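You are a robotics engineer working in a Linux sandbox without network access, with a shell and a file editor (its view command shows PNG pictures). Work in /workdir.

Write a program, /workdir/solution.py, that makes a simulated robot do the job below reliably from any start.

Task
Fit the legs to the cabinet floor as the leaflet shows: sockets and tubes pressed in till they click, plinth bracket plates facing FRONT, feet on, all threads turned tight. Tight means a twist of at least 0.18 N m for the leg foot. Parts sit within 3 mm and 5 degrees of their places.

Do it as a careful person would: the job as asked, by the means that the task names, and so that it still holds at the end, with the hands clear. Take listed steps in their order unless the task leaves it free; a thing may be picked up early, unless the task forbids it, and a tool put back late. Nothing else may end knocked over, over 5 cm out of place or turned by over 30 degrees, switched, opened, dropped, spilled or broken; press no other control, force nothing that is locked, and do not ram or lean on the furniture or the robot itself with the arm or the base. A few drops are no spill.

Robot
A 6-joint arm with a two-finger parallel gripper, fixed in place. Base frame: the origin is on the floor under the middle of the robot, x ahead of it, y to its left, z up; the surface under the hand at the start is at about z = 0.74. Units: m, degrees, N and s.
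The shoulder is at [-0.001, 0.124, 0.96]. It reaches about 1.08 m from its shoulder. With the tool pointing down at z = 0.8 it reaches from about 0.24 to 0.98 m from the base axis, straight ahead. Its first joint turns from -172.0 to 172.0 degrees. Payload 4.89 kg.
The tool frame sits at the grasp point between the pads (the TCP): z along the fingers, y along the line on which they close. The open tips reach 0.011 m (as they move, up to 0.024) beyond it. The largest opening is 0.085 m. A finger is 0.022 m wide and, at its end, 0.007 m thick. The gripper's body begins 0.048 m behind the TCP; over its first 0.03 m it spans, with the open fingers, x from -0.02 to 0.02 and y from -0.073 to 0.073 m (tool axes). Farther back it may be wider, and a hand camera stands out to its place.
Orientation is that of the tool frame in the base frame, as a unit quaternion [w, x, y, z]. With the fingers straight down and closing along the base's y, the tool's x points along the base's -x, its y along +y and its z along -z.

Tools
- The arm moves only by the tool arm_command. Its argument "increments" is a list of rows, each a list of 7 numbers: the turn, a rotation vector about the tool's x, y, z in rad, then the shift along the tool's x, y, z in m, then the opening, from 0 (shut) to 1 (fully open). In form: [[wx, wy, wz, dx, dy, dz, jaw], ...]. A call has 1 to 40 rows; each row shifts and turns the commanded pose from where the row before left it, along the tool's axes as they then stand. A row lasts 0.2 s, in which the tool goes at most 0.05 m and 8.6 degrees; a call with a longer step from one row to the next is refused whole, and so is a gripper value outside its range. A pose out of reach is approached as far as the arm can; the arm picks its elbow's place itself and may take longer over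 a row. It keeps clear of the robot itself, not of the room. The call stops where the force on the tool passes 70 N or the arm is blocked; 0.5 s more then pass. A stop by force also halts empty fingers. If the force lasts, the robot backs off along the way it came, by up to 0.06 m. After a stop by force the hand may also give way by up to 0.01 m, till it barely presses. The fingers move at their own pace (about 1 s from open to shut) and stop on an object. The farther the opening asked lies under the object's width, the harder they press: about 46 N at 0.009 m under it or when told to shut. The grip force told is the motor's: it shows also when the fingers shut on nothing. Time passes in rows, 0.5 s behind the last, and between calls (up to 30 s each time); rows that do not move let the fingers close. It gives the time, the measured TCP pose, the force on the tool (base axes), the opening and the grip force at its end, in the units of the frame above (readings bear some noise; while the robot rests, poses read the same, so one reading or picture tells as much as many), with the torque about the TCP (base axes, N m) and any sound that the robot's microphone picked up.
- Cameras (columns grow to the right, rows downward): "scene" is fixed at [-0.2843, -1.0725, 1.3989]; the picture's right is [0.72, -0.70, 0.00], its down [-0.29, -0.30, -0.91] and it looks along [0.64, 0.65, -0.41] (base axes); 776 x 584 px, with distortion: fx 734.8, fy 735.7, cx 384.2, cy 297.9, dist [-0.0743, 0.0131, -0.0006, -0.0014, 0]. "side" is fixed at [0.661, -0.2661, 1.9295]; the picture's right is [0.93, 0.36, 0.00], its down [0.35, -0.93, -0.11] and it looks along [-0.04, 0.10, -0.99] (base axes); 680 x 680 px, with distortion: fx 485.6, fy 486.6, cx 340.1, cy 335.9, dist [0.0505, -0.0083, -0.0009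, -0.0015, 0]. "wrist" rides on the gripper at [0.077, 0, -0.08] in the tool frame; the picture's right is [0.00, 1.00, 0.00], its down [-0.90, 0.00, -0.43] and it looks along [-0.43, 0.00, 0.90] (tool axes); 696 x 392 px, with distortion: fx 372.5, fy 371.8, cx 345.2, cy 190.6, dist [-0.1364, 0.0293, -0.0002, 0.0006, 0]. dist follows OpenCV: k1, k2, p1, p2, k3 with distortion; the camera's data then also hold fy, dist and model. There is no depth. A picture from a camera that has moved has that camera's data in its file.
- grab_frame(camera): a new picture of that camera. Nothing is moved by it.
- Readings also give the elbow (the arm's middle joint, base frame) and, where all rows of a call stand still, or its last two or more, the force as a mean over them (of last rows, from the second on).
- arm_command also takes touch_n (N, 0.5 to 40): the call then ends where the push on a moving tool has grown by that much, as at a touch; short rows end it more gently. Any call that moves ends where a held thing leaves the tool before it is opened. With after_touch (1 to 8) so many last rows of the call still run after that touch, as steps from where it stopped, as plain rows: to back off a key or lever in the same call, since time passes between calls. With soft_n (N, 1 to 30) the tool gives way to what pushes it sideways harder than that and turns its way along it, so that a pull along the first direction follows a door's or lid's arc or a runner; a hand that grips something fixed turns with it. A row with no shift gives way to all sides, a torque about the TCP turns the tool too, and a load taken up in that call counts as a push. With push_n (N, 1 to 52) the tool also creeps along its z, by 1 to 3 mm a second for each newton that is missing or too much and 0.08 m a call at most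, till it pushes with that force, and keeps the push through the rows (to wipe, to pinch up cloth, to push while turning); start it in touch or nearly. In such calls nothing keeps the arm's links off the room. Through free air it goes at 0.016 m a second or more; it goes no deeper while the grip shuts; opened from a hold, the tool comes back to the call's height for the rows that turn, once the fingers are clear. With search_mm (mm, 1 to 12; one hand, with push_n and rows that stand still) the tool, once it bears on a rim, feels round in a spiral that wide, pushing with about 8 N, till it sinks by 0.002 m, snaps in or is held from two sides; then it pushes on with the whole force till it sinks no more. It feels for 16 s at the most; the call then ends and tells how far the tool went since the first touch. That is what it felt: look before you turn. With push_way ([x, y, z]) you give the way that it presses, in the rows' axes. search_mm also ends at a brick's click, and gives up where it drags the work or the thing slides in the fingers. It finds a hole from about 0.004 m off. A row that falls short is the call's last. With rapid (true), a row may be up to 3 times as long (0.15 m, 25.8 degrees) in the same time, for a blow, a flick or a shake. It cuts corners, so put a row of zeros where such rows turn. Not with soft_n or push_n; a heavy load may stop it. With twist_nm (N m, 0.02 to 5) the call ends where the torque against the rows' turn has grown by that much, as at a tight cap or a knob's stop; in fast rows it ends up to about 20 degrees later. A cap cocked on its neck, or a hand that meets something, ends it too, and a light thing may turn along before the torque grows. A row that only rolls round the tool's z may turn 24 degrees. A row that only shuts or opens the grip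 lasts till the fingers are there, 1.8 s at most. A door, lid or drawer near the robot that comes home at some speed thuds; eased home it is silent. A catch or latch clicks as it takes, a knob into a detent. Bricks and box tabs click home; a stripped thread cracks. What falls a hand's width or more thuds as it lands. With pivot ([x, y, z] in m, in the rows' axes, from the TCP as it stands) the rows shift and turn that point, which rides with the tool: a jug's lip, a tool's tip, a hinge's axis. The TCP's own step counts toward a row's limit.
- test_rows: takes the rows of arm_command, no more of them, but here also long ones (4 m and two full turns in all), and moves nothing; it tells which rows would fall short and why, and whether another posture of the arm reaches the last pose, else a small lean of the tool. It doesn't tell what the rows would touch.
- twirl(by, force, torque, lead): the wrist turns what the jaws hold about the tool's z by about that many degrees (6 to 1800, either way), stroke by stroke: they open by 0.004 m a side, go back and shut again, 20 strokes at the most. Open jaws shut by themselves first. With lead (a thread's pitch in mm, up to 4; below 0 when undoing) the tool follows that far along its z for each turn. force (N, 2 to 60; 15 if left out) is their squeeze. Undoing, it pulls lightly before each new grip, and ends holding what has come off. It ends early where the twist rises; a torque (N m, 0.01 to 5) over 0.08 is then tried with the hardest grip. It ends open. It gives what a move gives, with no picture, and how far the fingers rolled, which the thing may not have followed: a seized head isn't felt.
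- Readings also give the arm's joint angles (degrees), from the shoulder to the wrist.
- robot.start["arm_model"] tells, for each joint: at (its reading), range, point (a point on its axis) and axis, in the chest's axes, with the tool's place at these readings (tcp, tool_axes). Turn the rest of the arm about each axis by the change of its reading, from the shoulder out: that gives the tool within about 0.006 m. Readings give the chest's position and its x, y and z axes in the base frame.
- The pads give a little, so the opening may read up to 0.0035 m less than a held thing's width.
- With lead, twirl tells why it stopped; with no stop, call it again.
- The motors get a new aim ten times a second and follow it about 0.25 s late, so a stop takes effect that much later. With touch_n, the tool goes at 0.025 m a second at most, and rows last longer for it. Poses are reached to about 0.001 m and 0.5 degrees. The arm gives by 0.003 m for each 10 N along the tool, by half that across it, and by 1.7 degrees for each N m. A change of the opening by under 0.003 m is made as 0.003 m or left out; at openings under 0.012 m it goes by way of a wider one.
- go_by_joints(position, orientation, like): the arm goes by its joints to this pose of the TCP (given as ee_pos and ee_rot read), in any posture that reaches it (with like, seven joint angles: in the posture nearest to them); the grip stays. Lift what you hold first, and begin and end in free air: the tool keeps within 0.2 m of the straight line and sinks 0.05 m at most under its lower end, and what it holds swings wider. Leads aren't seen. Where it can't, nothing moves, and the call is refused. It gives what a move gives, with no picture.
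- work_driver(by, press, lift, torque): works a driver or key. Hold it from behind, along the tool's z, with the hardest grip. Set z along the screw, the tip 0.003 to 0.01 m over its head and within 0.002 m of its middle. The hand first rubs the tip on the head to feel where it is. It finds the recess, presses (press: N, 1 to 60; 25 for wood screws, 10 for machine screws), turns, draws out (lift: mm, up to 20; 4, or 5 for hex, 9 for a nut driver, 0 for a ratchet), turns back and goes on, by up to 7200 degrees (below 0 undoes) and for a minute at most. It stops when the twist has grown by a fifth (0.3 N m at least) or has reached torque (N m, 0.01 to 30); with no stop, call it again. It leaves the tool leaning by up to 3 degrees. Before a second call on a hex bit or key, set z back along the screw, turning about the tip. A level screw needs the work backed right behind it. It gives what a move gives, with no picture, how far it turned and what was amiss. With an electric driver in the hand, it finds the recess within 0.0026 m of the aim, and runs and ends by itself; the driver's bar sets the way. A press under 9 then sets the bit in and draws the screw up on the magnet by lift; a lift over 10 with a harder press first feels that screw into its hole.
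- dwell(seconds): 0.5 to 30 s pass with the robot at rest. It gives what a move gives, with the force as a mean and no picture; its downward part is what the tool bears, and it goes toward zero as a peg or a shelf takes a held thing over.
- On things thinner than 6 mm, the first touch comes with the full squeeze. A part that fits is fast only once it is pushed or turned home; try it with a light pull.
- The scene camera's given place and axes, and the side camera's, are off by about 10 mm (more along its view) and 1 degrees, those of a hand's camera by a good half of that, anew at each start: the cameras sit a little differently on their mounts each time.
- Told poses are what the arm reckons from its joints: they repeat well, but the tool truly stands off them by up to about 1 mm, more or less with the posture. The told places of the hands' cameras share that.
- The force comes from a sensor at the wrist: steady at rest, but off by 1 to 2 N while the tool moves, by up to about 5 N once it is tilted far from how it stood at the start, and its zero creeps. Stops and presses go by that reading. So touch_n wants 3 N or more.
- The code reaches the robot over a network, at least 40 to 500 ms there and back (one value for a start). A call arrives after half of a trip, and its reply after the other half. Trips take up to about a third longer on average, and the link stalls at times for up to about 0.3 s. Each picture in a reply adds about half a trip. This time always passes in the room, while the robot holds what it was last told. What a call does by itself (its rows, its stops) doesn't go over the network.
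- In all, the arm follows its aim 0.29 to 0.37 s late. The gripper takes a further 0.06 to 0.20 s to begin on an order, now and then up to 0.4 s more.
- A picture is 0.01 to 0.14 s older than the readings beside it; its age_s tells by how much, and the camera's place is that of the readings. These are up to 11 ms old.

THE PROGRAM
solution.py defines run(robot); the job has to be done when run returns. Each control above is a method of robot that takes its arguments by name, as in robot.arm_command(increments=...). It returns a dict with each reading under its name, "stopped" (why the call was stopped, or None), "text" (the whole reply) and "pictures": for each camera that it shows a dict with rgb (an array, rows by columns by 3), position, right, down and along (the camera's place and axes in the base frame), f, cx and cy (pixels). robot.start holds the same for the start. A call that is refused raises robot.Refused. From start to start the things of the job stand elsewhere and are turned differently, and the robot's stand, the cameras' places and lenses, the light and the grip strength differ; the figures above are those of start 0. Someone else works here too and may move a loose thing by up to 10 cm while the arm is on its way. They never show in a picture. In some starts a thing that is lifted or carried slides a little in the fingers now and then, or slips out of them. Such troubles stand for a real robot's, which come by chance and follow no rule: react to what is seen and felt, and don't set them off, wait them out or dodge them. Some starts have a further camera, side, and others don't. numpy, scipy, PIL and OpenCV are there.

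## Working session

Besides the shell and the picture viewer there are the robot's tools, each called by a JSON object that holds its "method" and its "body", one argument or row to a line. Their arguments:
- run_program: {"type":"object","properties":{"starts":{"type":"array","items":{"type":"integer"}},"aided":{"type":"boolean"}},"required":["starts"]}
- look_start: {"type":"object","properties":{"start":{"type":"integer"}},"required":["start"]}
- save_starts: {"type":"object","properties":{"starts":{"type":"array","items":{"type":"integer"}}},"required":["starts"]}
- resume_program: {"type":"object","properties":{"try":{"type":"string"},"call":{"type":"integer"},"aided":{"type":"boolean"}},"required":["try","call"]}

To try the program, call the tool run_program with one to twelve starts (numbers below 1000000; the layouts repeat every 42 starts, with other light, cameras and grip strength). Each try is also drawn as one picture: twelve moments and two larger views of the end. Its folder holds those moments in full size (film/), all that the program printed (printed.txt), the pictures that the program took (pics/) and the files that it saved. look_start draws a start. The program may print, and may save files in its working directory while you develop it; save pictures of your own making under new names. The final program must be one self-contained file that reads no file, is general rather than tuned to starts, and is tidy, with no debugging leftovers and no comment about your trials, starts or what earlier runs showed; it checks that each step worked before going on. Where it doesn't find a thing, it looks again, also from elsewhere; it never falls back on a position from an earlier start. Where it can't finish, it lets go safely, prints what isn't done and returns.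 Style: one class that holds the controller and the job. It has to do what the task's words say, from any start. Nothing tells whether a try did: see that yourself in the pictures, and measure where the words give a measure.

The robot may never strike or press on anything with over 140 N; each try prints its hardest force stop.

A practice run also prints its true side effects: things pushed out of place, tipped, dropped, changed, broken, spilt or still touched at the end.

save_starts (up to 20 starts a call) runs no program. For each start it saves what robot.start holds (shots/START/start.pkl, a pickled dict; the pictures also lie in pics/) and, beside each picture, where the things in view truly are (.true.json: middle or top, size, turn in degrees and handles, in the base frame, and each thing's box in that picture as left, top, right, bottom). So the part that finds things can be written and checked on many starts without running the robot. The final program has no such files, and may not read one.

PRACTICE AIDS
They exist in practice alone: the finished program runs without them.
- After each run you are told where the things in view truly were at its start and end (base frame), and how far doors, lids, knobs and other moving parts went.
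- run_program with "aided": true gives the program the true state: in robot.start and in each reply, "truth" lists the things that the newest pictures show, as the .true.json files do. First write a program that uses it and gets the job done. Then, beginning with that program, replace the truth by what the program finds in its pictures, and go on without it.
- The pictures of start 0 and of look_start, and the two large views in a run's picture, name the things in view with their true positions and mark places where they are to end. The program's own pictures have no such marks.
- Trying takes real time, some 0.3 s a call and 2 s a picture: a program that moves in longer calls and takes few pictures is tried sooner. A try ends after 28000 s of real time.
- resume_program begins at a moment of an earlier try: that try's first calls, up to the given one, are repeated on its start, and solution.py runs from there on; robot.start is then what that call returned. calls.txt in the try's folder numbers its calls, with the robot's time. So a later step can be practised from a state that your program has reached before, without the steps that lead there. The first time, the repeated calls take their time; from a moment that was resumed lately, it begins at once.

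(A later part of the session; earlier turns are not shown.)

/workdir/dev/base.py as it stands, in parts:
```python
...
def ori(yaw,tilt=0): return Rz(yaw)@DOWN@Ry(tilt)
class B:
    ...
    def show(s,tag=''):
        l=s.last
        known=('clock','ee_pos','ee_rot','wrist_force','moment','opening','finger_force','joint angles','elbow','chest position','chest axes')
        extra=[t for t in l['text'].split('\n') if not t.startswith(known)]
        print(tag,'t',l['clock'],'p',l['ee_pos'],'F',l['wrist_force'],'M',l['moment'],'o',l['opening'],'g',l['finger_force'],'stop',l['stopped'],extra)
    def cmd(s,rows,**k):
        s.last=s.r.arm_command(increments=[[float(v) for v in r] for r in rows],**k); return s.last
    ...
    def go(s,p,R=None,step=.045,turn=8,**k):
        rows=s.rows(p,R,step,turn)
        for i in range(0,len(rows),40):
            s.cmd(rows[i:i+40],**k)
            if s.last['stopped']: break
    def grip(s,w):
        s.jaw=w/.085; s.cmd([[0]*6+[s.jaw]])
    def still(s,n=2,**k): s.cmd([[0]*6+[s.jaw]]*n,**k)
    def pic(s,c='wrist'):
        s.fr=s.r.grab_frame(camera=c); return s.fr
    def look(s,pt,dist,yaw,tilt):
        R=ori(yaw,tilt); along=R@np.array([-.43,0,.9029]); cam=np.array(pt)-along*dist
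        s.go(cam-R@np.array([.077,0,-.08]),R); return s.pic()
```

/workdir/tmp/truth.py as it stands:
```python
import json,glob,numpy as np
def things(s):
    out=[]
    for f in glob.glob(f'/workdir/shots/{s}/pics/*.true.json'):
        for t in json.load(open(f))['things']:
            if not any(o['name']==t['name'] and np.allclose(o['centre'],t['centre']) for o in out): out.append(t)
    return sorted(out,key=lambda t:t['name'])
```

```bash
cd /workdir && cat > dev/mont.py <<'E'
import sys,cv2,numpy as np
# mont.py out cols scale files[:x0,y0,x1,y1]
out,cols,sc=sys.argv[1],int(sys.argv[2]),float(sys.argv[3]); ims=[]
for f in sys.argv[4:]:
    f,_,c=f.partition(':'); im=cv2.imread(f)
    if c: x0,y0,x1,y1=map(int,c.split(',')); im=im[y0:y1,x0:x1]
    im=cv2.resize(im,None,fx=sc,fy=sc,interpolation=cv2.INTER_CUBIC if sc>1 else cv2.INTER_AREA)
    import os
    if os.environ.get('G'): im=(255*(im/255.)**float(os.environ['G'])).astype(np.uint8)
    cv2.putText(im,f.split('/')[-1][:9],(3,12),0,.45,(0,0,255),1); ims.append(im)
h=max(i.shape[0] for i in ims); w=max(i.shape[1] for i in ims); rows=-(-len(ims)//cols)
M=np.zeros((h*rows,w*cols,3),np.uint8)
for k,i in enumerate(ims): M[k//cols*h:k//cols*h+i.shape[0],k%cols*w:k%cols*w+i.shape[1]]=i
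cv2.imwrite(out,M)
E
P=runs/003_start1/pics; python3 dev/mont.py tmp/a.png 1 2 $P/010_wrist.png $P/012_wrist.png; python3 -c "
import cv2; cv2.imwrite('tmp/a.png',cv2.imread('tmp/a.png')[::-1,::-1])"; G=0.7 python3 dev/mont.py tmp/b.png 2 1.3 $P/015_wrist.png $P/017_wrist.png $P/021_wrist.png $P/023_wrist.png $P/027_wrist.png $P/032_wrist.png;  G=0.6 python3 dev/mont.py tmp/c.png 3 0.7 $P/0[34]?_scene.png
```

```text
(no output)
```

View /workdir/tmp/a.png

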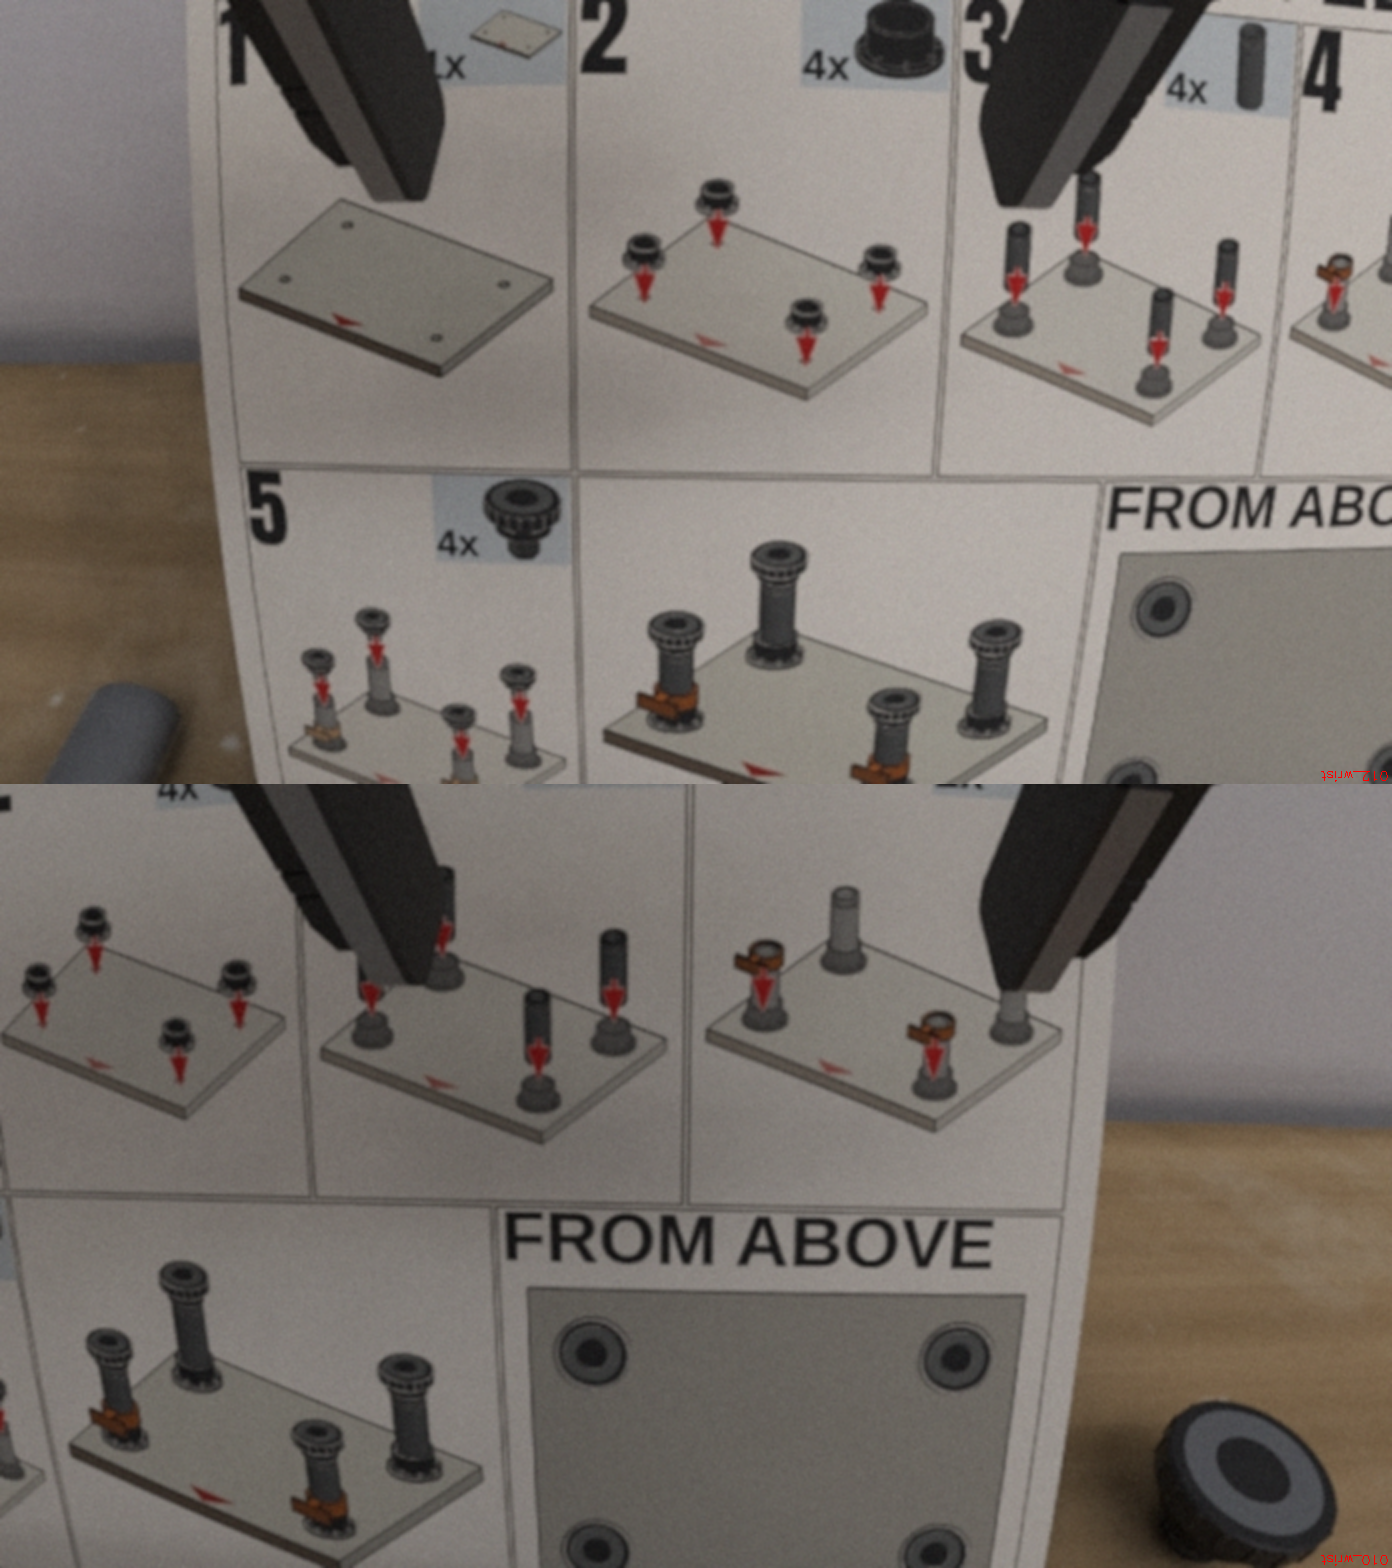

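View /workdir/tmp/b.png

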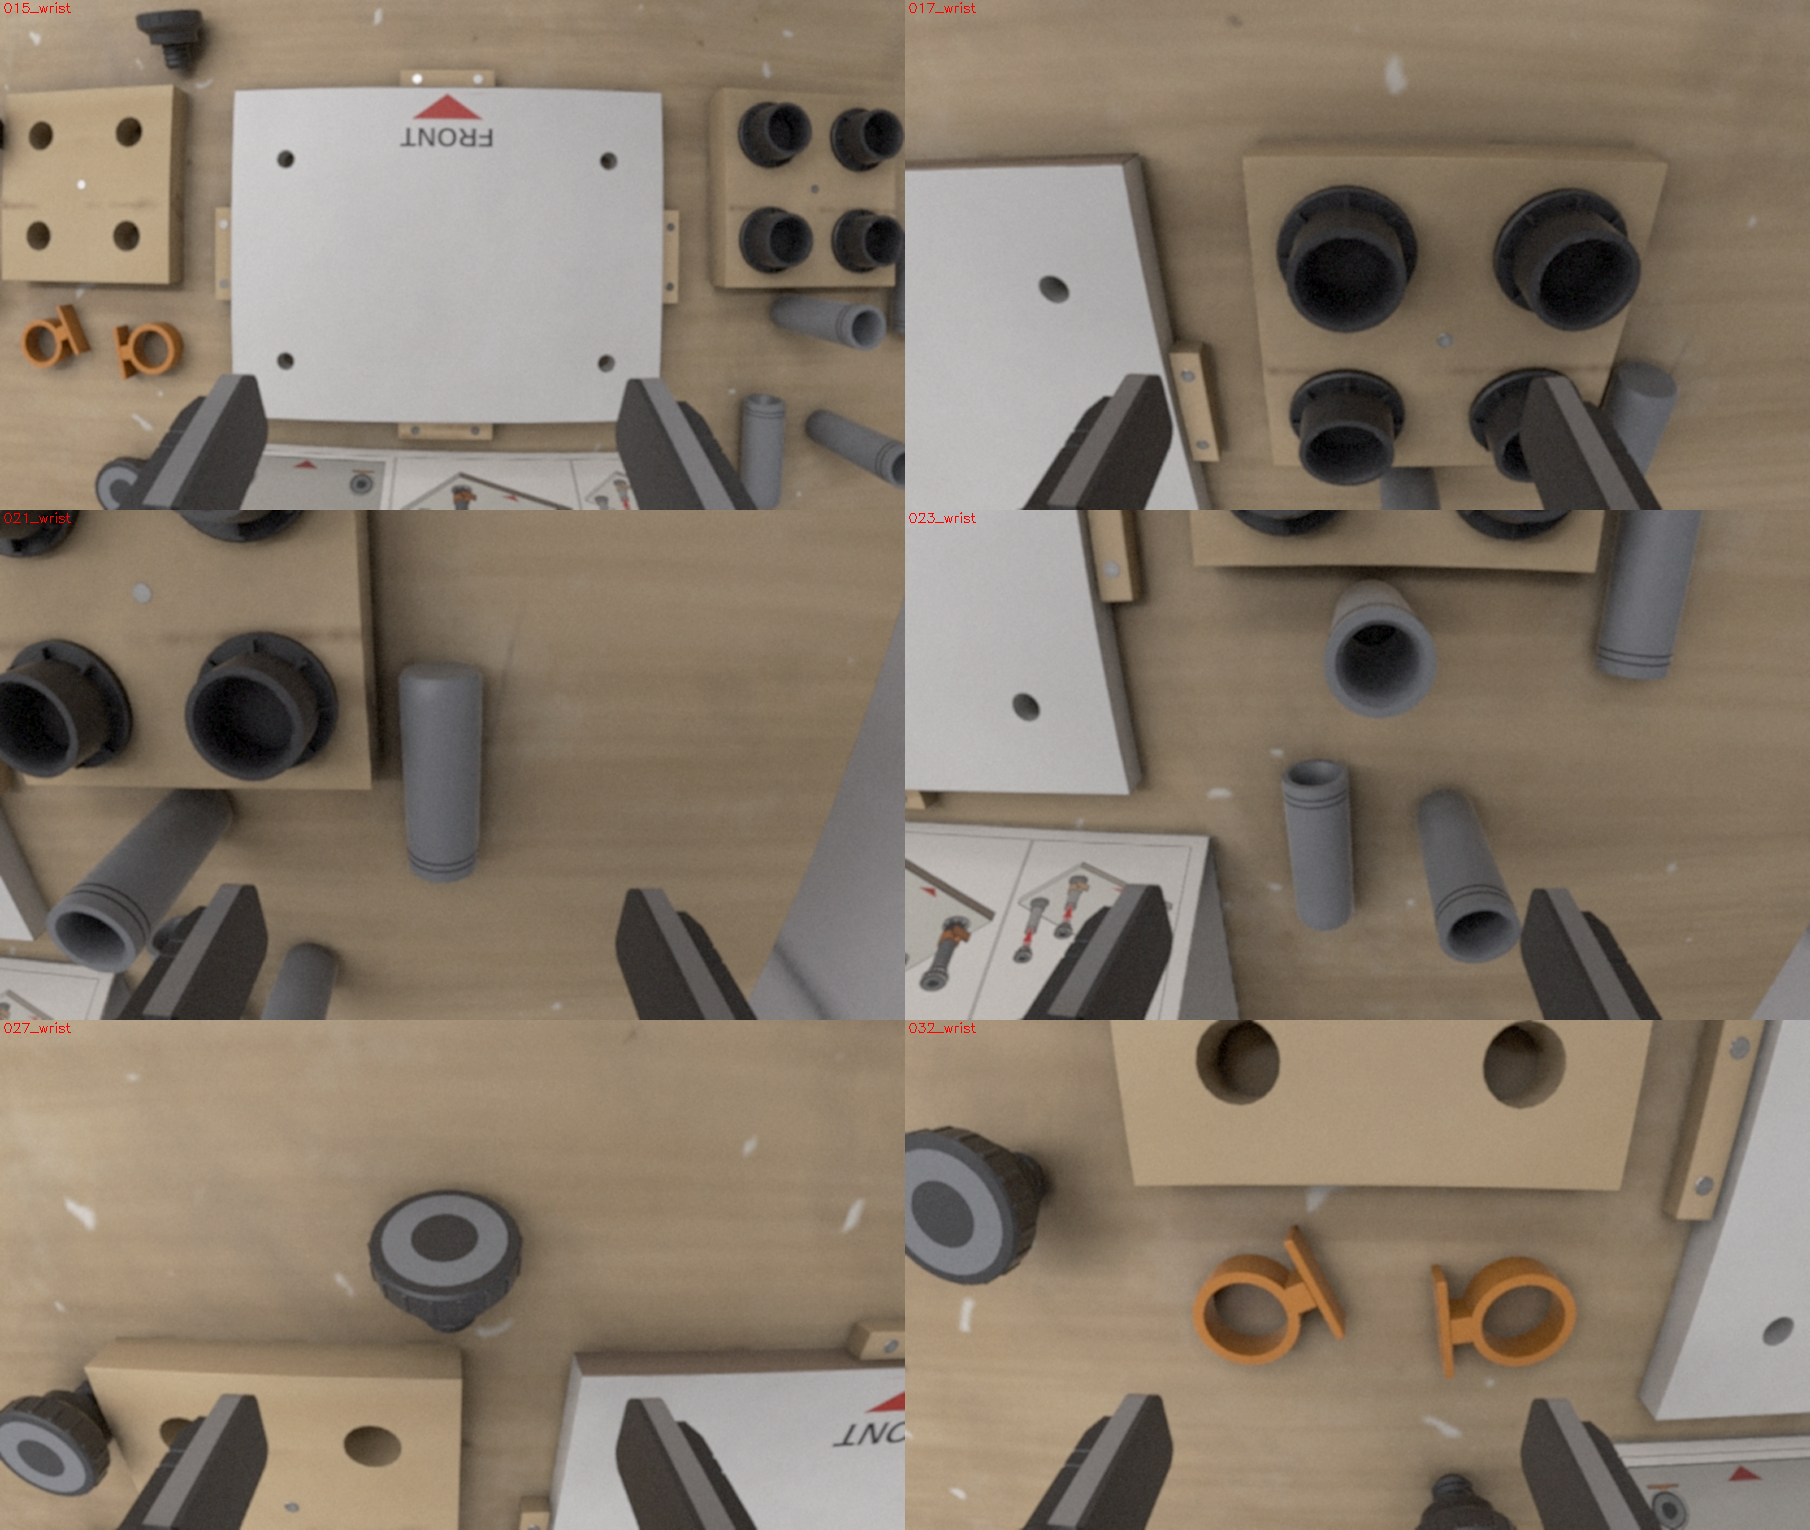

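View /workdir/tmp/c.png

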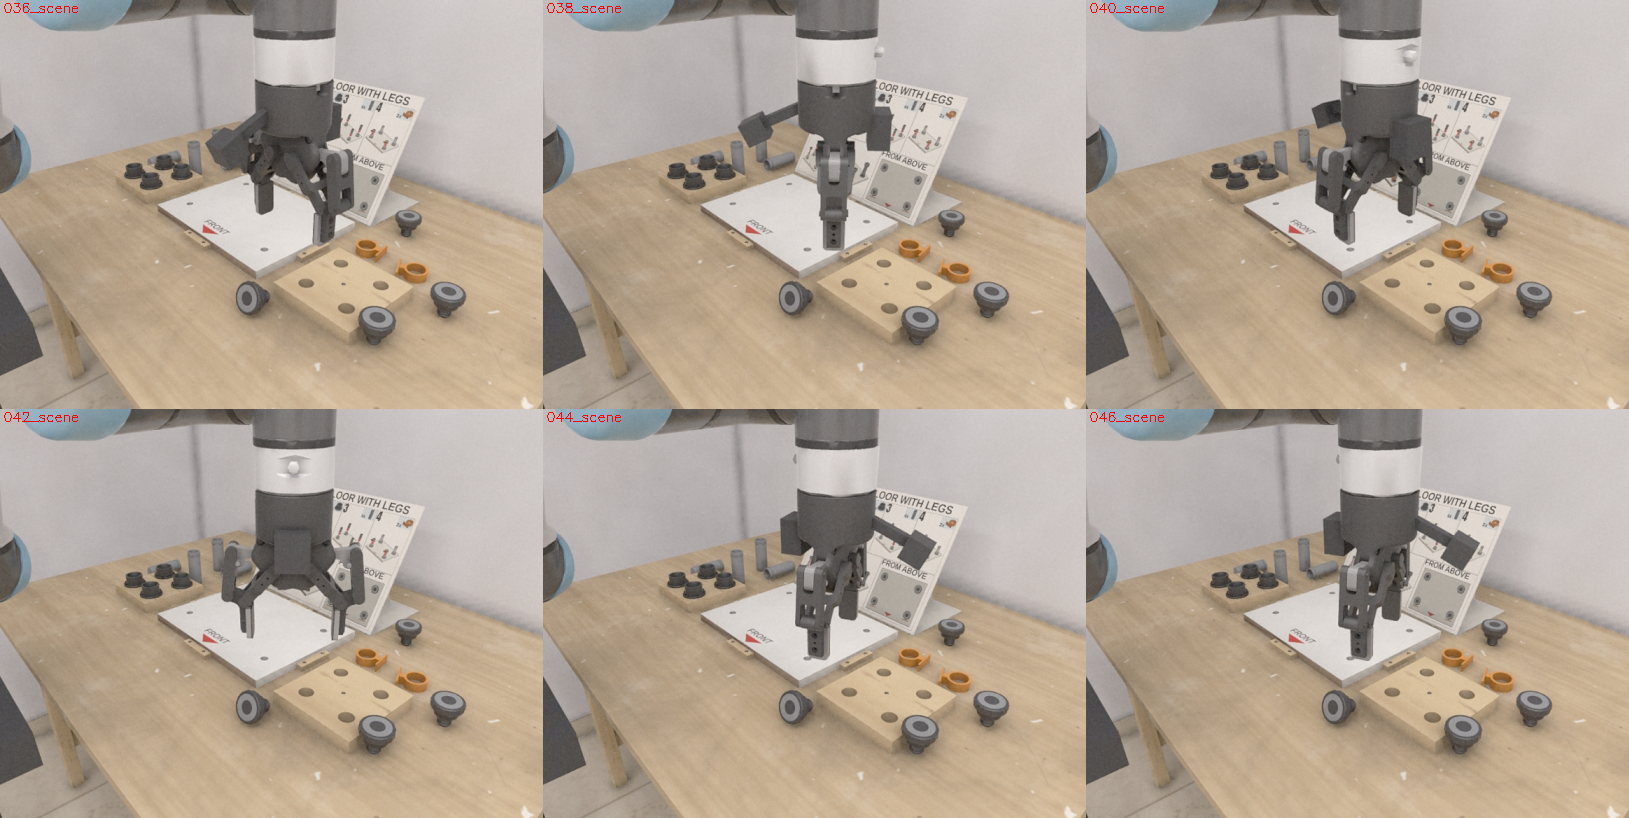

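```bash
cd /workdir && cat > dev/cam.py <<'E'
import numpy as np, cv2, json
from scipy.spatial.transform import Rotation as Rot
def load(f):
    c=json.load(open(f[:-4]+'.json')); c['rgb']=cv2.imread(f)[:,:,::-1].copy(); return c
def pose(c,e=np.zeros(6)):
    R=np.array([c['right'],c['down'],c['along']]).T; p=np.array(c['position'])
    return p+R@e[:3], R@Rot.from_rotvec(e[3:6]).as_matrix()
def proj(c,P,e=np.zeros(6),fs=1):
    p,R=pose(c,e); q=(np.asarray(P,float)-p)@R; x=q[...,0]/q[...,2]; y=q[...,1]/q[...,2]
    k1,k2,p1,p2,k3=c['dist']; r=x*x+y*y; g=1+k1*r+k2*r*r
    return np.stack([(x*g+2*p1*x*y+p2*(r+2*x*x))*c['f']*fs+c['cx'],(y*g+p1*(r+2*y*y)+2*p2*x*y)*c['fy']*fs+c['cy']],-1)
def ray(c,uv,e=np.zeros(6)):
    p,R=pose(c,e); K=np.array([[c['f'],0,c['cx']],[0,c['fy'],c['cy']],[0,0,1]])
    n=cv2.undistortPointsIter(np.array(uv,float).reshape(-1,1,2),K,np.array(c['dist'],float),None,None,(3,50,1e-9)).reshape(-1,2)
    return p,np.c_[n,np.ones(len(n))]@R.T
def onz(c,uv,z,e=np.zeros(6)):
    p,d=ray(c,uv,e); return p+d*((z-p[2])/d[:,2])[:,None]
E
cat > tmp/cal.py <<'E'
import sys; sys.path.insert(0,'dev')
from cam import *
from scipy.optimize import least_squares
import glob
H=np.array([[a*.085+.665,b*.135-.1,.758] for a in(-1,1) for b in(-1,1)])
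obs=[]
for f in sorted(glob.glob('runs/003_start1/pics/*wrist.png')):
    c=load(f); g=c['rgb'].mean(2).astype(np.float32)
    for k,h in enumerate(H):
        s=np.arange(-.025,.025,.0004); X,Y=np.meshgrid(s,s); P=np.stack([X,Y,0*X],-1)+h
        uv=proj(c,P).astype(np.float32)
        if uv.min()<0 or uv[...,0].max()>695 or uv[...,1].max()>391: continue
        w=cv2.remap(g,uv[...,0],uv[...,1],cv2.INTER_LINEAR); m=(w<.75*np.median(w)).astype(np.uint8)
        n,l,st,ce=cv2.connectedComponentsWithStats(m)
        for i in range(1,n):
            d=2*np.sqrt(st[i,4]/np.pi)*.4
            if 12<d<19 and abs(st[i,2]-st[i,3])<5:
                q=P[l==i].mean(0); obs.append((c,k,proj(c,q))); print(f[-13:],k,round(d,1),np.round(q,4))
def res(x):
    return np.concatenate([proj(c,[*x[6+2*k:8+2*k],.758],x[:6])-uv for c,k,uv in obs])
r=least_squares(res,np.r_[np.zeros(6),H[:,:2].ravel()])
print(np.round(r.x,4),np.round(r.fun,2)); np.save('tmp/e1.npy',r.x[:6])
# hand outline
c=load('runs/003_start1/pics/038_scene.png'); ims=[]
for f,yaw,ax in(('038',-45,0),('042',-135,1)):
    c=load(f'runs/003_start1/pics/{f}_scene.png'); R=Rot.from_euler('z',yaw,degrees=True).as_matrix()@np.diag([-1,1,-1])
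    a,z=np.meshgrid(np.arange(-.12,.12,.0004),np.arange(-.22,.03,.0004))
    P=np.array([.4,-.4996,1.])+a[...,None]*R[:,ax]+z[...,None]*R[:,2]; uv=proj(c,P).astype(np.float32)
    w=cv2.remap(c['rgb'][:,:,::-1],uv[...,0],uv[...,1],cv2.INTER_CUBIC); w=(255*(w/255)**.6).astype(np.uint8)
    for i in range(0,600,50): cv2.line(w,(i,0),(i,700),(0,0,255),1); cv2.putText(w,str(int(i*.4-120)),(i,12),0,.4,(255,0,0))
    for i in range(0,625,50): cv2.line(w,(0,i),(700,i),(0,0,255),1); cv2.putText(w,str(int(i*.4-220)),(0,i),0,.4,(255,0,0))
    ims.append(w)
cv2.imwrite('tmp/a.png',np.hstack(ims))
E
python3 tmp/cal.py
```

```text
000_wrist.png 1 15.8 [0.5947 0.0254 0.758 ]
000_wrist.png 2 15.3 [ 0.7663 -0.2517  0.758 ]
005_wrist.png 3 15.4 [0.7611 0.0384 0.758 ]
015_wrist.png 0 16.1 [ 0.5907 -0.2386  0.758 ]
015_wrist.png 1 15.6 [0.5926 0.0334 0.758 ]
015_wrist.png 2 15.8 [ 0.7622 -0.2402  0.758 ]
015_wrist.png 3 15.6 [0.7641 0.0325 0.758 ]
017_wrist.png 1 16.1 [0.5918 0.0271 0.758 ]
023_wrist.png 3 16.1 [0.7605 0.0277 0.758 ]
[-0.0025 -0.0062  0.0035  0.0062  0.0022 -0.0059  0.5835 -0.2395  0.5836
  0.0302  0.7532 -0.2397  0.7539  0.0303] [ 0.1  -0.24 -0.03  0.11  0.02  0.01  0.   -0.   -0.2  -0.01  0.01 -0.04
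  0.13  0.16  0.08  0.07 -0.09 -0.07]
```

View /workdir/tmp/a.png

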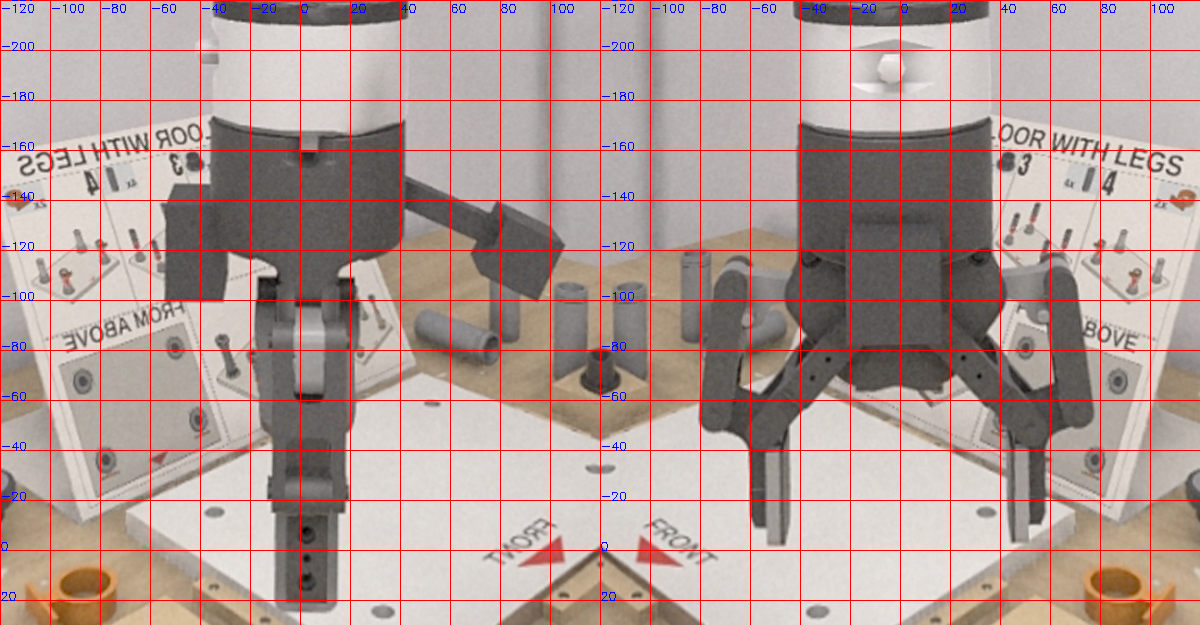

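```bash
cd /workdir
cat >> dev/base.py <<'E'
from scipy.optimize import least_squares
def cpose(c,e=np.zeros(6)):
    R=np.array([c['right'],c['down'],c['along']]).T; p=np.array(c['position'])
    return p+R@e[:3], R@Rot.from_rotvec(e[3:6]).as_matrix()
def proj(c,P,e=np.zeros(6),fs=1):
    p,R=cpose(c,e); q=(np.asarray(P,float)-p)@R; x=q[...,0]/q[...,2]; y=q[...,1]/q[...,2]
    k1,k2,p1,p2,k3=c['dist']; r=x*x+y*y; g=1+k1*r+k2*r*r
    return np.stack([(x*g+2*p1*x*y+p2*(r+2*x*x))*c['f']*fs+c['cx'],(y*g+p1*(r+2*y*y)+2*p2*x*y)*c['fy']*fs+c['cy']],-1)
def holes(c,H,e=np.zeros(6)):
    obs=[]; g=c['rgb'].mean(2).astype(np.float32)
    for k,h in enumerate(H):
        s=np.arange(-.025,.025,.0004); X,Y=np.meshgrid(s,s); P=np.stack([X,Y,0*X],-1)+h
        uv=proj(c,P,e).astype(np.float32)
        if uv.min()<0 or uv[...,0].max()>695 or uv[...,1].max()>391: continue
        w=cv2.remap(g,uv[...,0],uv[...,1],cv2.INTER_LINEAR); m=(w<.75*np.median(w)).astype(np.uint8)
        n,l,st,ce=cv2.connectedComponentsWithStats(m)
        for i in range(1,n):
            d=2*np.sqrt(st[i,4]/np.pi)*.4
            if 12<d<19 and abs(st[i,2]-st[i,3])<5: obs.append((c,k,proj(c,P[l==i].mean(0),e)))
    return obs
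def calib(obs,H):
    def res(x): return np.concatenate([proj(c,[*x[6+2*k:8+2*k],.758],x[:6])-uv for c,k,uv in obs])
    r=least_squares(res,np.r_[np.zeros(6),H[:,:2].ravel()])
    print('calib',np.round(r.x,4).tolist(),len(obs),r.fun.std()); return r.x
E
cat > dev/e2.py <<'E'
def run(robot):
    b=B(robot)
    H=np.array([[a*.085+.665,c*.135-.1,.758] for a in(-1,1) for c in(-1,1)])
    b.go([.5,0,1.1],ori(0)); obs=[]
    for yaw,tilt,d in((0,25,.4),(-80,25,.44),(-150,25,.4),(-80,0,.44),(0,0,.38),(70,0,.44),(140,25,.4),(70,25,.44)):
        obs+=holes(b.look([.665,-.1,.76],d,yaw,tilt)['pictures']['wrist'],H)
    x=calib(obs,H)
    b.go([.55,.175,1.0],ori(0)); b.grip(.06)
    b.go([.56,.175,.83]); b.show('above'); b.go([.56,.175,.796],ori(0),step=.01); b.show()
    b.grip(0); b.show('grip'); b.pic()
    b.go([.56,.175,.85],step=.005); b.show('lift'); b.pic()
    b.go([.4,-.5,1.0],ori(-45)); b.pic('scene')
    h=x[6:8]
    b.go([*h,.85],ori(0)); b.go([*h,.81],ori(0)); b.show('hover'); b.pic()
    for i in range(36):
        b.cmd([[0,0,0,0,0,.001,0]]); b.show(i)
        if b.last['wrist_force'][2]>55: break
    b.still(); b.show('still'); b.still(); b.show('still')
    b.grip(.06); b.show('open'); b.go([*h,.88],ori(0)); b.pic()
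E
sed -i "s/'chest position','chest axes')/'chest position','chest axes','joints allow')/" dev/base.py
cat dev/base.py dev/e2.py > solution.py
```

```text
(no output)
```

{"method": "run_program", "body": {
  "starts": [1],
  "aided": true
}}

```text
start 1: the program ran to its end; ended at 112 s after 71 calls; force stops 0; side effects: none; picture: runs/004_start1/film.png
truly, at the start (base frame, m): plinth bracket middle [0.75, -0.365, 0.749], turned 10.0 degrees; plinth bracket middle [0.746, -0.466, 0.749], turned -155.0 degrees; leg socket middle [0.56, 0.265, 0.773], turned -90.0 degrees; leg tube middle [0.715, 0.21, 0.787], turned -101.0 degrees; leg foot middle [0.692, -0.565, 0.764], turned 173.0 degrees; leg socket middle [0.65, 0.265, 0.773], turned -90.0 degrees; leg tube middle [0.687, 0.335, 0.757], turned 1.0 degrees; leg foot middle [0.867, -0.373, 0.764], turned 17.0 degrees; leg socket middle [0.56, 0.175, 0.773], turned -90.0 degrees; leg tube middle [0.839, 0.184, 0.757], turned -178.0 degrees; leg foot middle [0.478, -0.341, 0.759], turned 93.0 degrees; leg socket middle [0.65, 0.175, 0.773], turned -90.0 degrees; leg tube middle [0.825, 0.254, 0.787], turned -110.0 degrees; leg foot middle [0.556, -0.525, 0.764], turned 69.0 degrees
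truly, at the end (base frame, m): plinth bracket middle [0.75, -0.365, 0.749], turned 10.0 degrees; plinth bracket middle [0.746, -0.466, 0.749], turned -155.0 degrees; leg socket middle [0.56, 0.265, 0.773], turned -90.0 degrees; leg tube middle [0.715, 0.21, 0.787], turned -101.0 degrees; leg foot middle [0.692, -0.565, 0.764], turned 173.0 degrees; leg socket middle [0.65, 0.265, 0.773], turned -90.0 degrees; leg tube middle [0.687, 0.335, 0.757], turned 1.0 degrees; leg foot middle [0.867, -0.373, 0.764], turned 17.0 degrees; leg socket middle [0.585, -0.235, 0.766], turned -89.0 degrees; leg tube middle [0.839, 0.184, 0.757], turned -178.0 degrees; leg foot middle [0.478, -0.341, 0.759], turned 93.0 degrees; leg socket middle [0.65, 0.175, 0.773], turned -90.0 degrees; leg tube middle [0.825, 0.254, 0.787], turned -110.0 degrees; leg foot middle [0.556, -0.525, 0.764], turned 69.0 degrees; cabinet floor middle [0.665, -0.1, 0.749], turned -90.0 degrees; leaflet middle [0.933, -0.094, 0.873], turned -91.0 degrees
 o 0.044 g 47.7 stop None []
17 t 80.6 p [0.5846, -0.2357, 0.7936] F [1.5, 2.1, 7.4] M [0.2, -0.03, -0.01] o 0.044 g 47.5 stop None []
18 t 82.0 p [0.5847, -0.2357, 0.7934] F [1.2, 2.3, 8.4] M [0.19, 0.01, -0.01] o 0.044 g 47.6 stop None []
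19 t 83.3 p [0.5846, -0.2354, 0.793] F [0.6, 2.5, 10.8] M [0.22, 0.0, 0.0] o 0.044 g 47.6 stop None []
20 t 84.6 p [0.5846, -0.2354, 0.7929] F [0.3, 2.7, 11.5] M [0.2, -0.01, 0.0] o 0.044 g 46.9 stop None []
21 t 85.8 p [0.5846, -0.2354, 0.7925] F [-0.2, 3.0, 13.1] M [0.22, -0.01, -0.02] o 0.044 g 48.1 stop None []
22 t 87.1 p [0.5846, -0.2357, 0.792] F [-0.5, 3.1, 15.1] M [0.26, 0.04, 0.0] o 0.044 g 47.3 stop None []
23 t 88.4 p [0.5846, -0.2357, 0.7918] F [-0.6, 3.3, 15.9] M [0.28, 0.05, -0.01] o 0.044 g 47.5 stop None []
24 t 89.8 p [0.5845, -0.2358, 0.7915] F [-1.1, 3.7, 17.9] M [0.27, 0.06, -0.01] o 0.044 g 47.7 stop None []
25 t 91.1 p [0.5843, -0.2356, 0.7889] F [-0.5, 3.8, 14.3] M [0.21, 0.05, 0.0] o 0.044 g 48.2 stop None ['heard: snap']
26 t 92.4 p [0.5843, -0.2356, 0.7884] F [-0.4, 4.0, 14.7] M [0.15, 0.08, 0.0] o 0.044 g 47.1 stop None []
27 t 93.8 p [0.5846, -0.2357, 0.7875] F [-0.7, 4.1, 17.1] M [0.15, 0.09, 0.01] o 0.044 g 47.4 stop None []
28 t 95.1 p [0.5847, -0.2356, 0.7875] F [-1.0, 4.4, 18.2] M [0.11, 0.13, -0.01] o 0.044 g 48.0 stop None []
29 t 96.5 p [0.5847, -0.2356, 0.7874] F [-1.2, 5.0, 20.5] M [0.08, 0.19, -0.01] o 0.044 g 47.6 stop None []
30 t 97.7 p [0.5847, -0.2355, 0.7874] F [-2.0, 5.4, 23.0] M [0.02, 0.15, -0.01] o 0.044 g 47.9 stop None []
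31 t 99.0 p [0.5847, -0.2356, 0.7874] F [-2.3, 5.6, 25.2] M [0.04, 0.07, 0.0] o 0.044 g 47.9 stop None []
32 t 100.3 p [0.5847, -0.2356, 0.7873] F [-3.2, 5.9, 27.8] M [0.11, 0.1, -0.03] o 0.044 g 47.8 stop None []
33 t 101.7 p [0.5847, -0.2356, 0.787] F [-3.2, 5.8, 29.4] M [0.16, 0.13, 0.0] o 0.044 g 48.2 stop None []
34 t 102.9 p [0.5848, -0.2356, 0.7868] F [-3.4, 6.0, 29.5] M [0.14, 0.11, -0.01] o 0.044 g 47.6 stop None []
35 t 104.3 p [0.5848, -0.2355, 0.7856] F [-2.9, 5.7, 29.4] M [0.19, 0.11, -0.02] o 0.044 g 47.6 stop None []
still t 105.8 p [0.5848, -0.2355, 0.7856] F [-3.3, 5.7, 29.5] M [0.18, 0.07, 0.0] o 0.044 g 47.9 stop None ['mean force: [-3.08, 5.61, 29.54]']
still t 107.3 p [0.5848, -0.2355, 0.7856] F [-3.2, 5.5, 29.4] M [0.2, 0.08, 0.0] o 0.044 g 47.7 stop None ['mean force: [-3.1, 5.63, 29.49]']
open t 109.9 p [0.5848, -0.2354, 0.7856] F [-0.1, -0.7, 0.7] M [0.11, 0.0, 0.0] o 0.0607 g 0.0 stop None ['mean force: [0.07, -0.57, 0.79]']
```

```bash
cd /workdir && head -24 runs/004_start1/printed.txt | cut -c1-170; ls runs/004_start1/pics/*.png | xargs -n1 basename | tr '\n' ' '; tail -3 runs/004_start1/calls.txt
```

```text
calib [0.0022, -0.006, 0.004, 0.0052, -0.0017, -0.0045, 0.5836, -0.2361, 0.5846, 0.0333, 0.7532, -0.2368, 0.7541, 0.0326] 32 0.20640660939206945
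above t 37.8 p [0.5601, 0.1741, 0.8303] F [0.4, -0.1, 1.1] M [0.03, 0.05, 0.01] o 0.0605 g 0.0 stop None []
 t 39.8 p [0.5603, 0.1744, 0.7954] F [0.8, -0.3, 1.2] M [0.05, 0.13, -0.02] o 0.0605 g 0.1 stop None []
grip t 42.5 p [0.5602, 0.1744, 0.7956] F [0.5, -0.5, 1.3] M [0.07, 0.06, -0.01] o 0.044 g 47.8 stop None ['mean force: [0.54, -0.25, 1.42]']
lift t 46.3 p [0.5604, 0.1748, 0.8489] F [0.1, -0.6, -0.5] M [0.09, 0.03, -0.02] o 0.044 g 47.5 stop None []
hover t 56.1 p [0.5835, -0.2361, 0.81] F [0.5, -0.3, 1.1] M [0.04, 0.08, 0.0] o 0.044 g 47.5 stop None []
0 t 58.2 p [0.5836, -0.2362, 0.8083] F [0.1, -0.2, 1.1] M [0.03, 0.02, 0.01] o 0.044 g 47.6 stop None []
1 t 59.5 p [0.5837, -0.2361, 0.8074] F [0.3, -0.1, 1.4] M [0.02, 0.05, 0.0] o 0.044 g 47.3 stop None []
2 t 60.7 p [0.5838, -0.2361, 0.8065] F [0.0, -0.2, 1.4] M [0.03, 0.01, 0.01] o 0.044 g 47.5 stop None []
3 t 62.0 p [0.5838, -0.236, 0.8054] F [0.0, -0.1, 1.7] M [0.02, 0.02, 0.01] o 0.044 g 47.7 stop None []
4 t 63.4 p [0.5837, -0.2361, 0.8046] F [0.5, -0.5, 1.1] M [0.08, 0.07, 0.01] o 0.044 g 47.7 stop None []
5 t 64.7 p [0.5839, -0.2361, 0.8034] F [0.3, -0.2, 0.7] M [0.04, 0.04, 0.01] o 0.044 g 47.4 stop None []
6 t 66.0 p [0.5841, -0.2361, 0.8022] F [0.6, -0.3, 1.1] M [0.04, 0.09, 0.01] o 0.044 g 48.6 stop None []
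7 t 67.3 p [0.5841, -0.2361, 0.8021] F [0.5, -0.4, 1.2] M [0.07, 0.07, 0.01] o 0.044 g 48.0 stop None []
8 t 68.7 p [0.5839, -0.236, 0.8005] F [0.2, -0.8, 1.2] M [0.12, 0.03, 0.0] o 0.044 g 47.4 stop None []
9 t 70.0 p [0.5836, -0.236, 0.7995] F [0.6, -0.9, 1.0] M [0.12, 0.09, 0.0] o 0.044 g 47.6 stop None []
10 t 71.3 p [0.5839, -0.236, 0.7983] F [0.3, -0.4, 1.1] M [0.06, 0.04, 0.01] o 0.044 g 47.2 stop None []
11 t 72.6 p [0.5838, -0.2361, 0.7976] F [0.3, -0.6, 2.0] M [0.07, 0.03, 0.01] o 0.044 g 48.0 stop None []
12 t 73.9 p [0.5838, -0.2361, 0.7973] F [0.3, -0.6, 3.4] M [0.09, 0.03, 0.0] o 0.044 g 47.6 stop None []
13 t 75.3 p [0.5839, -0.236, 0.7971] F [0.2, 0.0, 5.6] M [0.09, 0.02, 0.0] o 0.044 g 47.2 stop None []
14 t 76.7 p [0.5839, -0.2361, 0.7971] F [0.7, 2.0, 8.8] M [0.15, -0.01, 0.0] o 0.044 g 47.6 stop None []
15 t 78.0 p [0.5839, -0.2361, 0.7971] F [0.9, 2.0, 8.6] M [0.17, 0.0, 0.0] o 0.044 g 47.1 stop None []
16 t 79.3 p [0.5844, -0.2357, 0.7943] F [2.7, 2.6, 5.5] M [0.19, -0.07, -0.01] o 0.044 g 47.7 stop None []
17 t 80.6 p [0.5846, -0.2357, 0.7936] F [1.5, 2.1, 7.4] M [0.2, -0.03, -0.01] o 0.044 g 47.5 stop None []
000_scene.png 000_side.png 000_wrist.png 003_wrist.png 006_wrist.png 009_wrist.png 011_wrist.png 014_wrist.png 016_wrist.png 019_wrist.png 021_wrist.png 029_wrist.png 032_wrist.png 035_scene.png 038_wrist.png 090_wrist.png 69 109.9 s arm_command
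70 111.6 s arm_command
71 112.1 s grab_frame
```

```bash
cd /workdir && cat > dev/e3.py <<'E'
def tr(b,name):
    print([(t['centre'],t['tilt'],t['yaw']) for t in b.pic('side')['truth'] if name in t['name']])
def run(robot):
    b=B(robot); Z=[[0]*7]*2
    b.go([.56,.265,.9],ori(0)); b.go([.56,.265,.83]); b.go([.56,.265,.796],ori(0),step=.01); b.grip(0)
    b.go([.56,.265,.85],step=.01); b.go([.5866,.0333,.85],ori(0)); b.go([.5866,.0333,.803],ori(0),step=.01); b.show('hover')
    b.cmd(Z,push_n=50,search_mm=4); b.show('search'); print(list(b.last.keys()))
    b.still(); b.show('still')
    b.grip(.06); b.show('open'); b.go(b.p+[0,0,.15],ori(0)); b.show('up'); tr(b,'socket')
    # tube
    b.go([.715,.21,.92],ori(0)); b.grip(.05); b.go([.715,.21,.825],step=.02); b.grip(0); b.show('tube'); b.pic()
    b.go([.715,.21,.95],step=.02); b.go([.4,-.5,1.05],ori(-45)); b.pic('scene')
    b.go([.5846,-.2355,.95],ori(0)); b.go([.5846,-.2355,.876],ori(0),step=.02); b.show('hover'); b.pic()
    b.cmd([[0,0,0,0,0,.003,0]]*12,touch_n=4); b.show('touch')
    b.cmd(Z,push_n=9,search_mm=4); b.show('search')
    b.cmd(Z*5,push_n=26); b.show('push'); tr(b,'tube')
    b.grip(.05); b.go([.5846,-.2355,.9],ori(0),step=.02); b.grip(.02); b.show(); b.pic()
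    b.cmd([[0,0,0,0,0,.003,b.jaw]]*12,touch_n=4); b.show('touch')
    b.still(10,push_n=52); b.show('push'); b.still(10,push_n=52); b.show('push'); 
    b.go([.5846,-.2355,.95],ori(0)); b.show('up'); b.grip(.065); tr(b,'tube'); b.pic()
    # bracket
    R=ori(-80); c=np.array([.75,-.365])+.0035*np.array([np.cos(np.radians(100)),np.sin(np.radians(100))])
    b.go([*c,.95],R); b.go([*c,.8],R); b.pic(); b.go([*c,.765],R,step=.01); b.grip(0); b.show('bracket'); b.pic()
    b.go([*c,.95],R); b.go([.4,-.5,1.05],ori(-45)); b.pic('scene')
    b.go([.5846,-.2355,.95],ori(0)); b.go([.5846,-.2355,.888],ori(0),step=.02); b.pic()
    b.cmd([[0,0,0,0,0,.003,0]]*6,touch_n=4); b.show('touch')
    b.cmd(Z,push_n=9,search_mm=4); b.show('search')
    b.cmd([[0,0,0,0,0,.003,0]]*25,touch_n=8); b.show('touch'); tr(b,'bracket'); b.pic()
    b.grip(.06); b.show('open'); b.go([.5846,-.2355,.95],ori(0),step=.02); tr(b,'bracket'); b.pic()
    # foot
    b.go([.692,-.565,.95],ori(-40)); b.grip(.07); b.go([.692,-.565,.85]); b.pic(); b.go([.692,-.565,.79],step=.01); b.grip(0); b.show('foot'); b.pic()
    b.go([.692,-.565,.95]); b.go([.4,-.5,1.15],ori(-45)); b.pic('scene')
    b.go([.5846,-.2355,.97],ori(0)); b.go([.5846,-.2355,.913],ori(0),step=.02); b.pic()
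    b.cmd([[0,0,0,0,0,.003,0]]*10,touch_n=4); b.show('touch')
    b.cmd(Z,push_n=8,search_mm=4); b.show('search'); tr(b,'foot')
    b.grip(.065); b.show('open'); tr(b,'foot')
    for i in range(2):
        b.last=robot.twirl(by=1080,force=15,torque=.25,lead=3); b.show('twirl'); tr(b,'foot')
    print(list(b.last.keys()))
    b.jaw=1; b.grip(.085); b.go(b.p+[0,0,.1]); b.look([.585,-.235,.82],.22,0,-35)
E
cat dev/base.py dev/e3.py > solution.py
```

```text
(no output)
```

{"method": "resume_program", "body": {
  "try": "004_start1",
  "call": 70,
  "aided": true
}}

```text
start 1: the program ran to its end; ended at 450 s after 85 calls; force stops 0; side effects: none; picture: runs/005_start1/film.png
truly, at the start (base frame, m): plinth bracket middle [0.75, -0.365, 0.749], turned 10.0 degrees; plinth bracket middle [0.746, -0.466, 0.749], turned -155.0 degrees; leg socket middle [0.56, 0.265, 0.773], turned -90.0 degrees; leg tube middle [0.715, 0.21, 0.787], turned -101.0 degrees; leg foot middle [0.692, -0.565, 0.764], turned 173.0 degrees; leg socket middle [0.65, 0.265, 0.773], turned -90.0 degrees; leg tube middle [0.687, 0.335, 0.757], turned 1.0 degrees; leg foot middle [0.867, -0.373, 0.764], turned 17.0 degrees; leg socket middle [0.56, 0.175, 0.773], turned -90.0 degrees; leg tube middle [0.839, 0.184, 0.757], turned -178.0 degrees; leg foot middle [0.478, -0.341, 0.759], turned 93.0 degrees; leg socket middle [0.65, 0.175, 0.773], turned -90.0 degrees; leg tube middle [0.825, 0.254, 0.787], turned -110.0 degrees; leg foot middle [0.556, -0.525, 0.764], turned 69.0 degrees
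truly, at the end (base frame, m): plinth bracket middle [0.58, -0.232, 0.794], turned -118.0 degrees; plinth bracket middle [0.746, -0.466, 0.749], turned -155.0 degrees; leg socket middle [0.583, 0.034, 0.765], turned -89.0 degrees; leg tube middle [0.586, -0.236, 0.811], turned 49.0 degrees; leg foot middle [0.587, -0.235, 0.861], turned 26.0 degrees; leg socket middle [0.65, 0.265, 0.773], turned -90.0 degrees; leg tube middle [0.687, 0.335, 0.757], turned 1.0 degrees; leg foot middle [0.867, -0.373, 0.764], turned 17.0 degrees; leg socket middle [0.586, -0.236, 0.766], turned 65.0 degrees; leg tube middle [0.839, 0.184, 0.757], turned -178.0 degrees; leg foot middle [0.478, -0.341, 0.759], turned 93.0 degrees; leg socket middle [0.65, 0.175, 0.773], turned -90.0 degrees; leg tube middle [0.825, 0.254, 0.787], turned -110.0 degrees; leg foot middle [0.556, -0.525, 0.764], turned 69.0 degrees; cabinet floor middle [0.665, -0.1, 0.749], turned -89.0 degrees; leaflet middle [0.933, -0.094, 0.873], turned -91.0 degrees
"stopped in row 3: the force on the tool changed by as much as was asked; the commanded pose now lies on the row's line, as far along as the tool got"]
[([0.593, -0.238, 0.797], 1, 90.0), ([0.746, -0.466, 0.749], 0, -155.0)]
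open t 246.7 p [0.5881, -0.2382, 0.8134] F [0.7, -0.4, 1.1] M [0.05, 0.11, -0.01] o 0.0607 g 0.1 stop None ['mean force: [0.58, -0.57, 1.15]']
[([0.593, -0.238, 0.794], 0, 89.0), ([0.746, -0.466, 0.749], 0, -155.0)]
foot t 262.0 p [0.6915, -0.5649, 0.7905] F [-0.1, -0.1, 1.8] M [0.02, 0.0, 0.0] o 0.052 g 47.0 stop None ['mean force: [0.02, 0.06, 1.77]']
touch t 275.6 p [0.5847, -0.2362, 0.9023] F [0.5, -1.0, 2.5] M [0.08, 0.05, -0.01] o 0.0515 g 47.1 stop stopped in row 6: the force on the tool changed by as much as was asked; the commanded pose now lies on the row's line, as far along as the tool got ["stopped in row 6: the force on the tool changed by as much as was asked; the commanded pose now lies on the row's line, as far along as the tool got"]
search t 293.4 p [0.5856, -0.2366, 0.902] F [-2.0, -0.6, 7.6] M [0.05, 0.49, 0.03] o 0.0512 g 46.4 stop None ['mean force: [0.05, -0.02, 8.63]', 'the tool went since the first touch: [0.0008, -0.0002, -0.0002]']
[([0.586, -0.236, 0.875], 0, -146.0), ([0.867, -0.373, 0.764], 0, 17.0), ([0.478, -0.341, 0.759], 66, 93.0), ([0.556, -0.525, 0.764], 2, 69.0)]
open t 296.0 p [0.5858, -0.2365, 0.902] F [0.7, -0.5, 1.1] M [0.07, 0.1, -0.02] o 0.0648 g 0.0 stop None ['mean force: [0.55, -0.52, 1.16]']
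[([0.587, -0.236, 0.875], 0, -146.0), ([0.867, -0.373, 0.764], 0, 17.0), ([0.478, -0.341, 0.759], 66, 93.0), ([0.556, -0.525, 0.764], 2, 69.0)]
twirl t 368.8 p [0.5845, -0.2376, 0.8905] F [0.8, -0.4, 1.1] M [0.06, 0.12, 0.0] o 0.0752 g 0.0 stop None ['mean force: [0.91, -0.32, 1.08]', 'fingers rolled: 1080.0', 'strokes: 7']
[([0.586, -0.237, 0.861], 1, -145.0), ([0.867, -0.373, 0.764], 0, 17.0), ([0.478, -0.341, 0.759], 66, 93.0), ([0.556, -0.525, 0.764], 2, 69.0)]
twirl t 442.8 p [0.5861, -0.2352, 0.892] F [0.7, -0.6, 1.2] M [0.09, 0.09, -0.01] o 0.0645 g 0.0 stop None ['mean force: [0.86, -0.47, 1.14]', 'fingers rolled: 910.0', 'strokes: 6']
[([0.587, -0.235, 0.861], 1, 26.0), ([0.867, -0.373, 0.764], 0, 17.0), ([0.478, -0.341, 0.759], 66, 93.0), ([0.556, -0.525, 0.764], 2, 69.0)]
['stopped', 'text', 'clock', 'ee_pos', 'ee_rot', 'wrist_force', 'mean force', 'moment', 'opening', 'finger_force', 'joint angles', 'elbow', 'chest position', 'chest axes', 'fingers rolled', 'strokes', 'truth', 'pictures']
```

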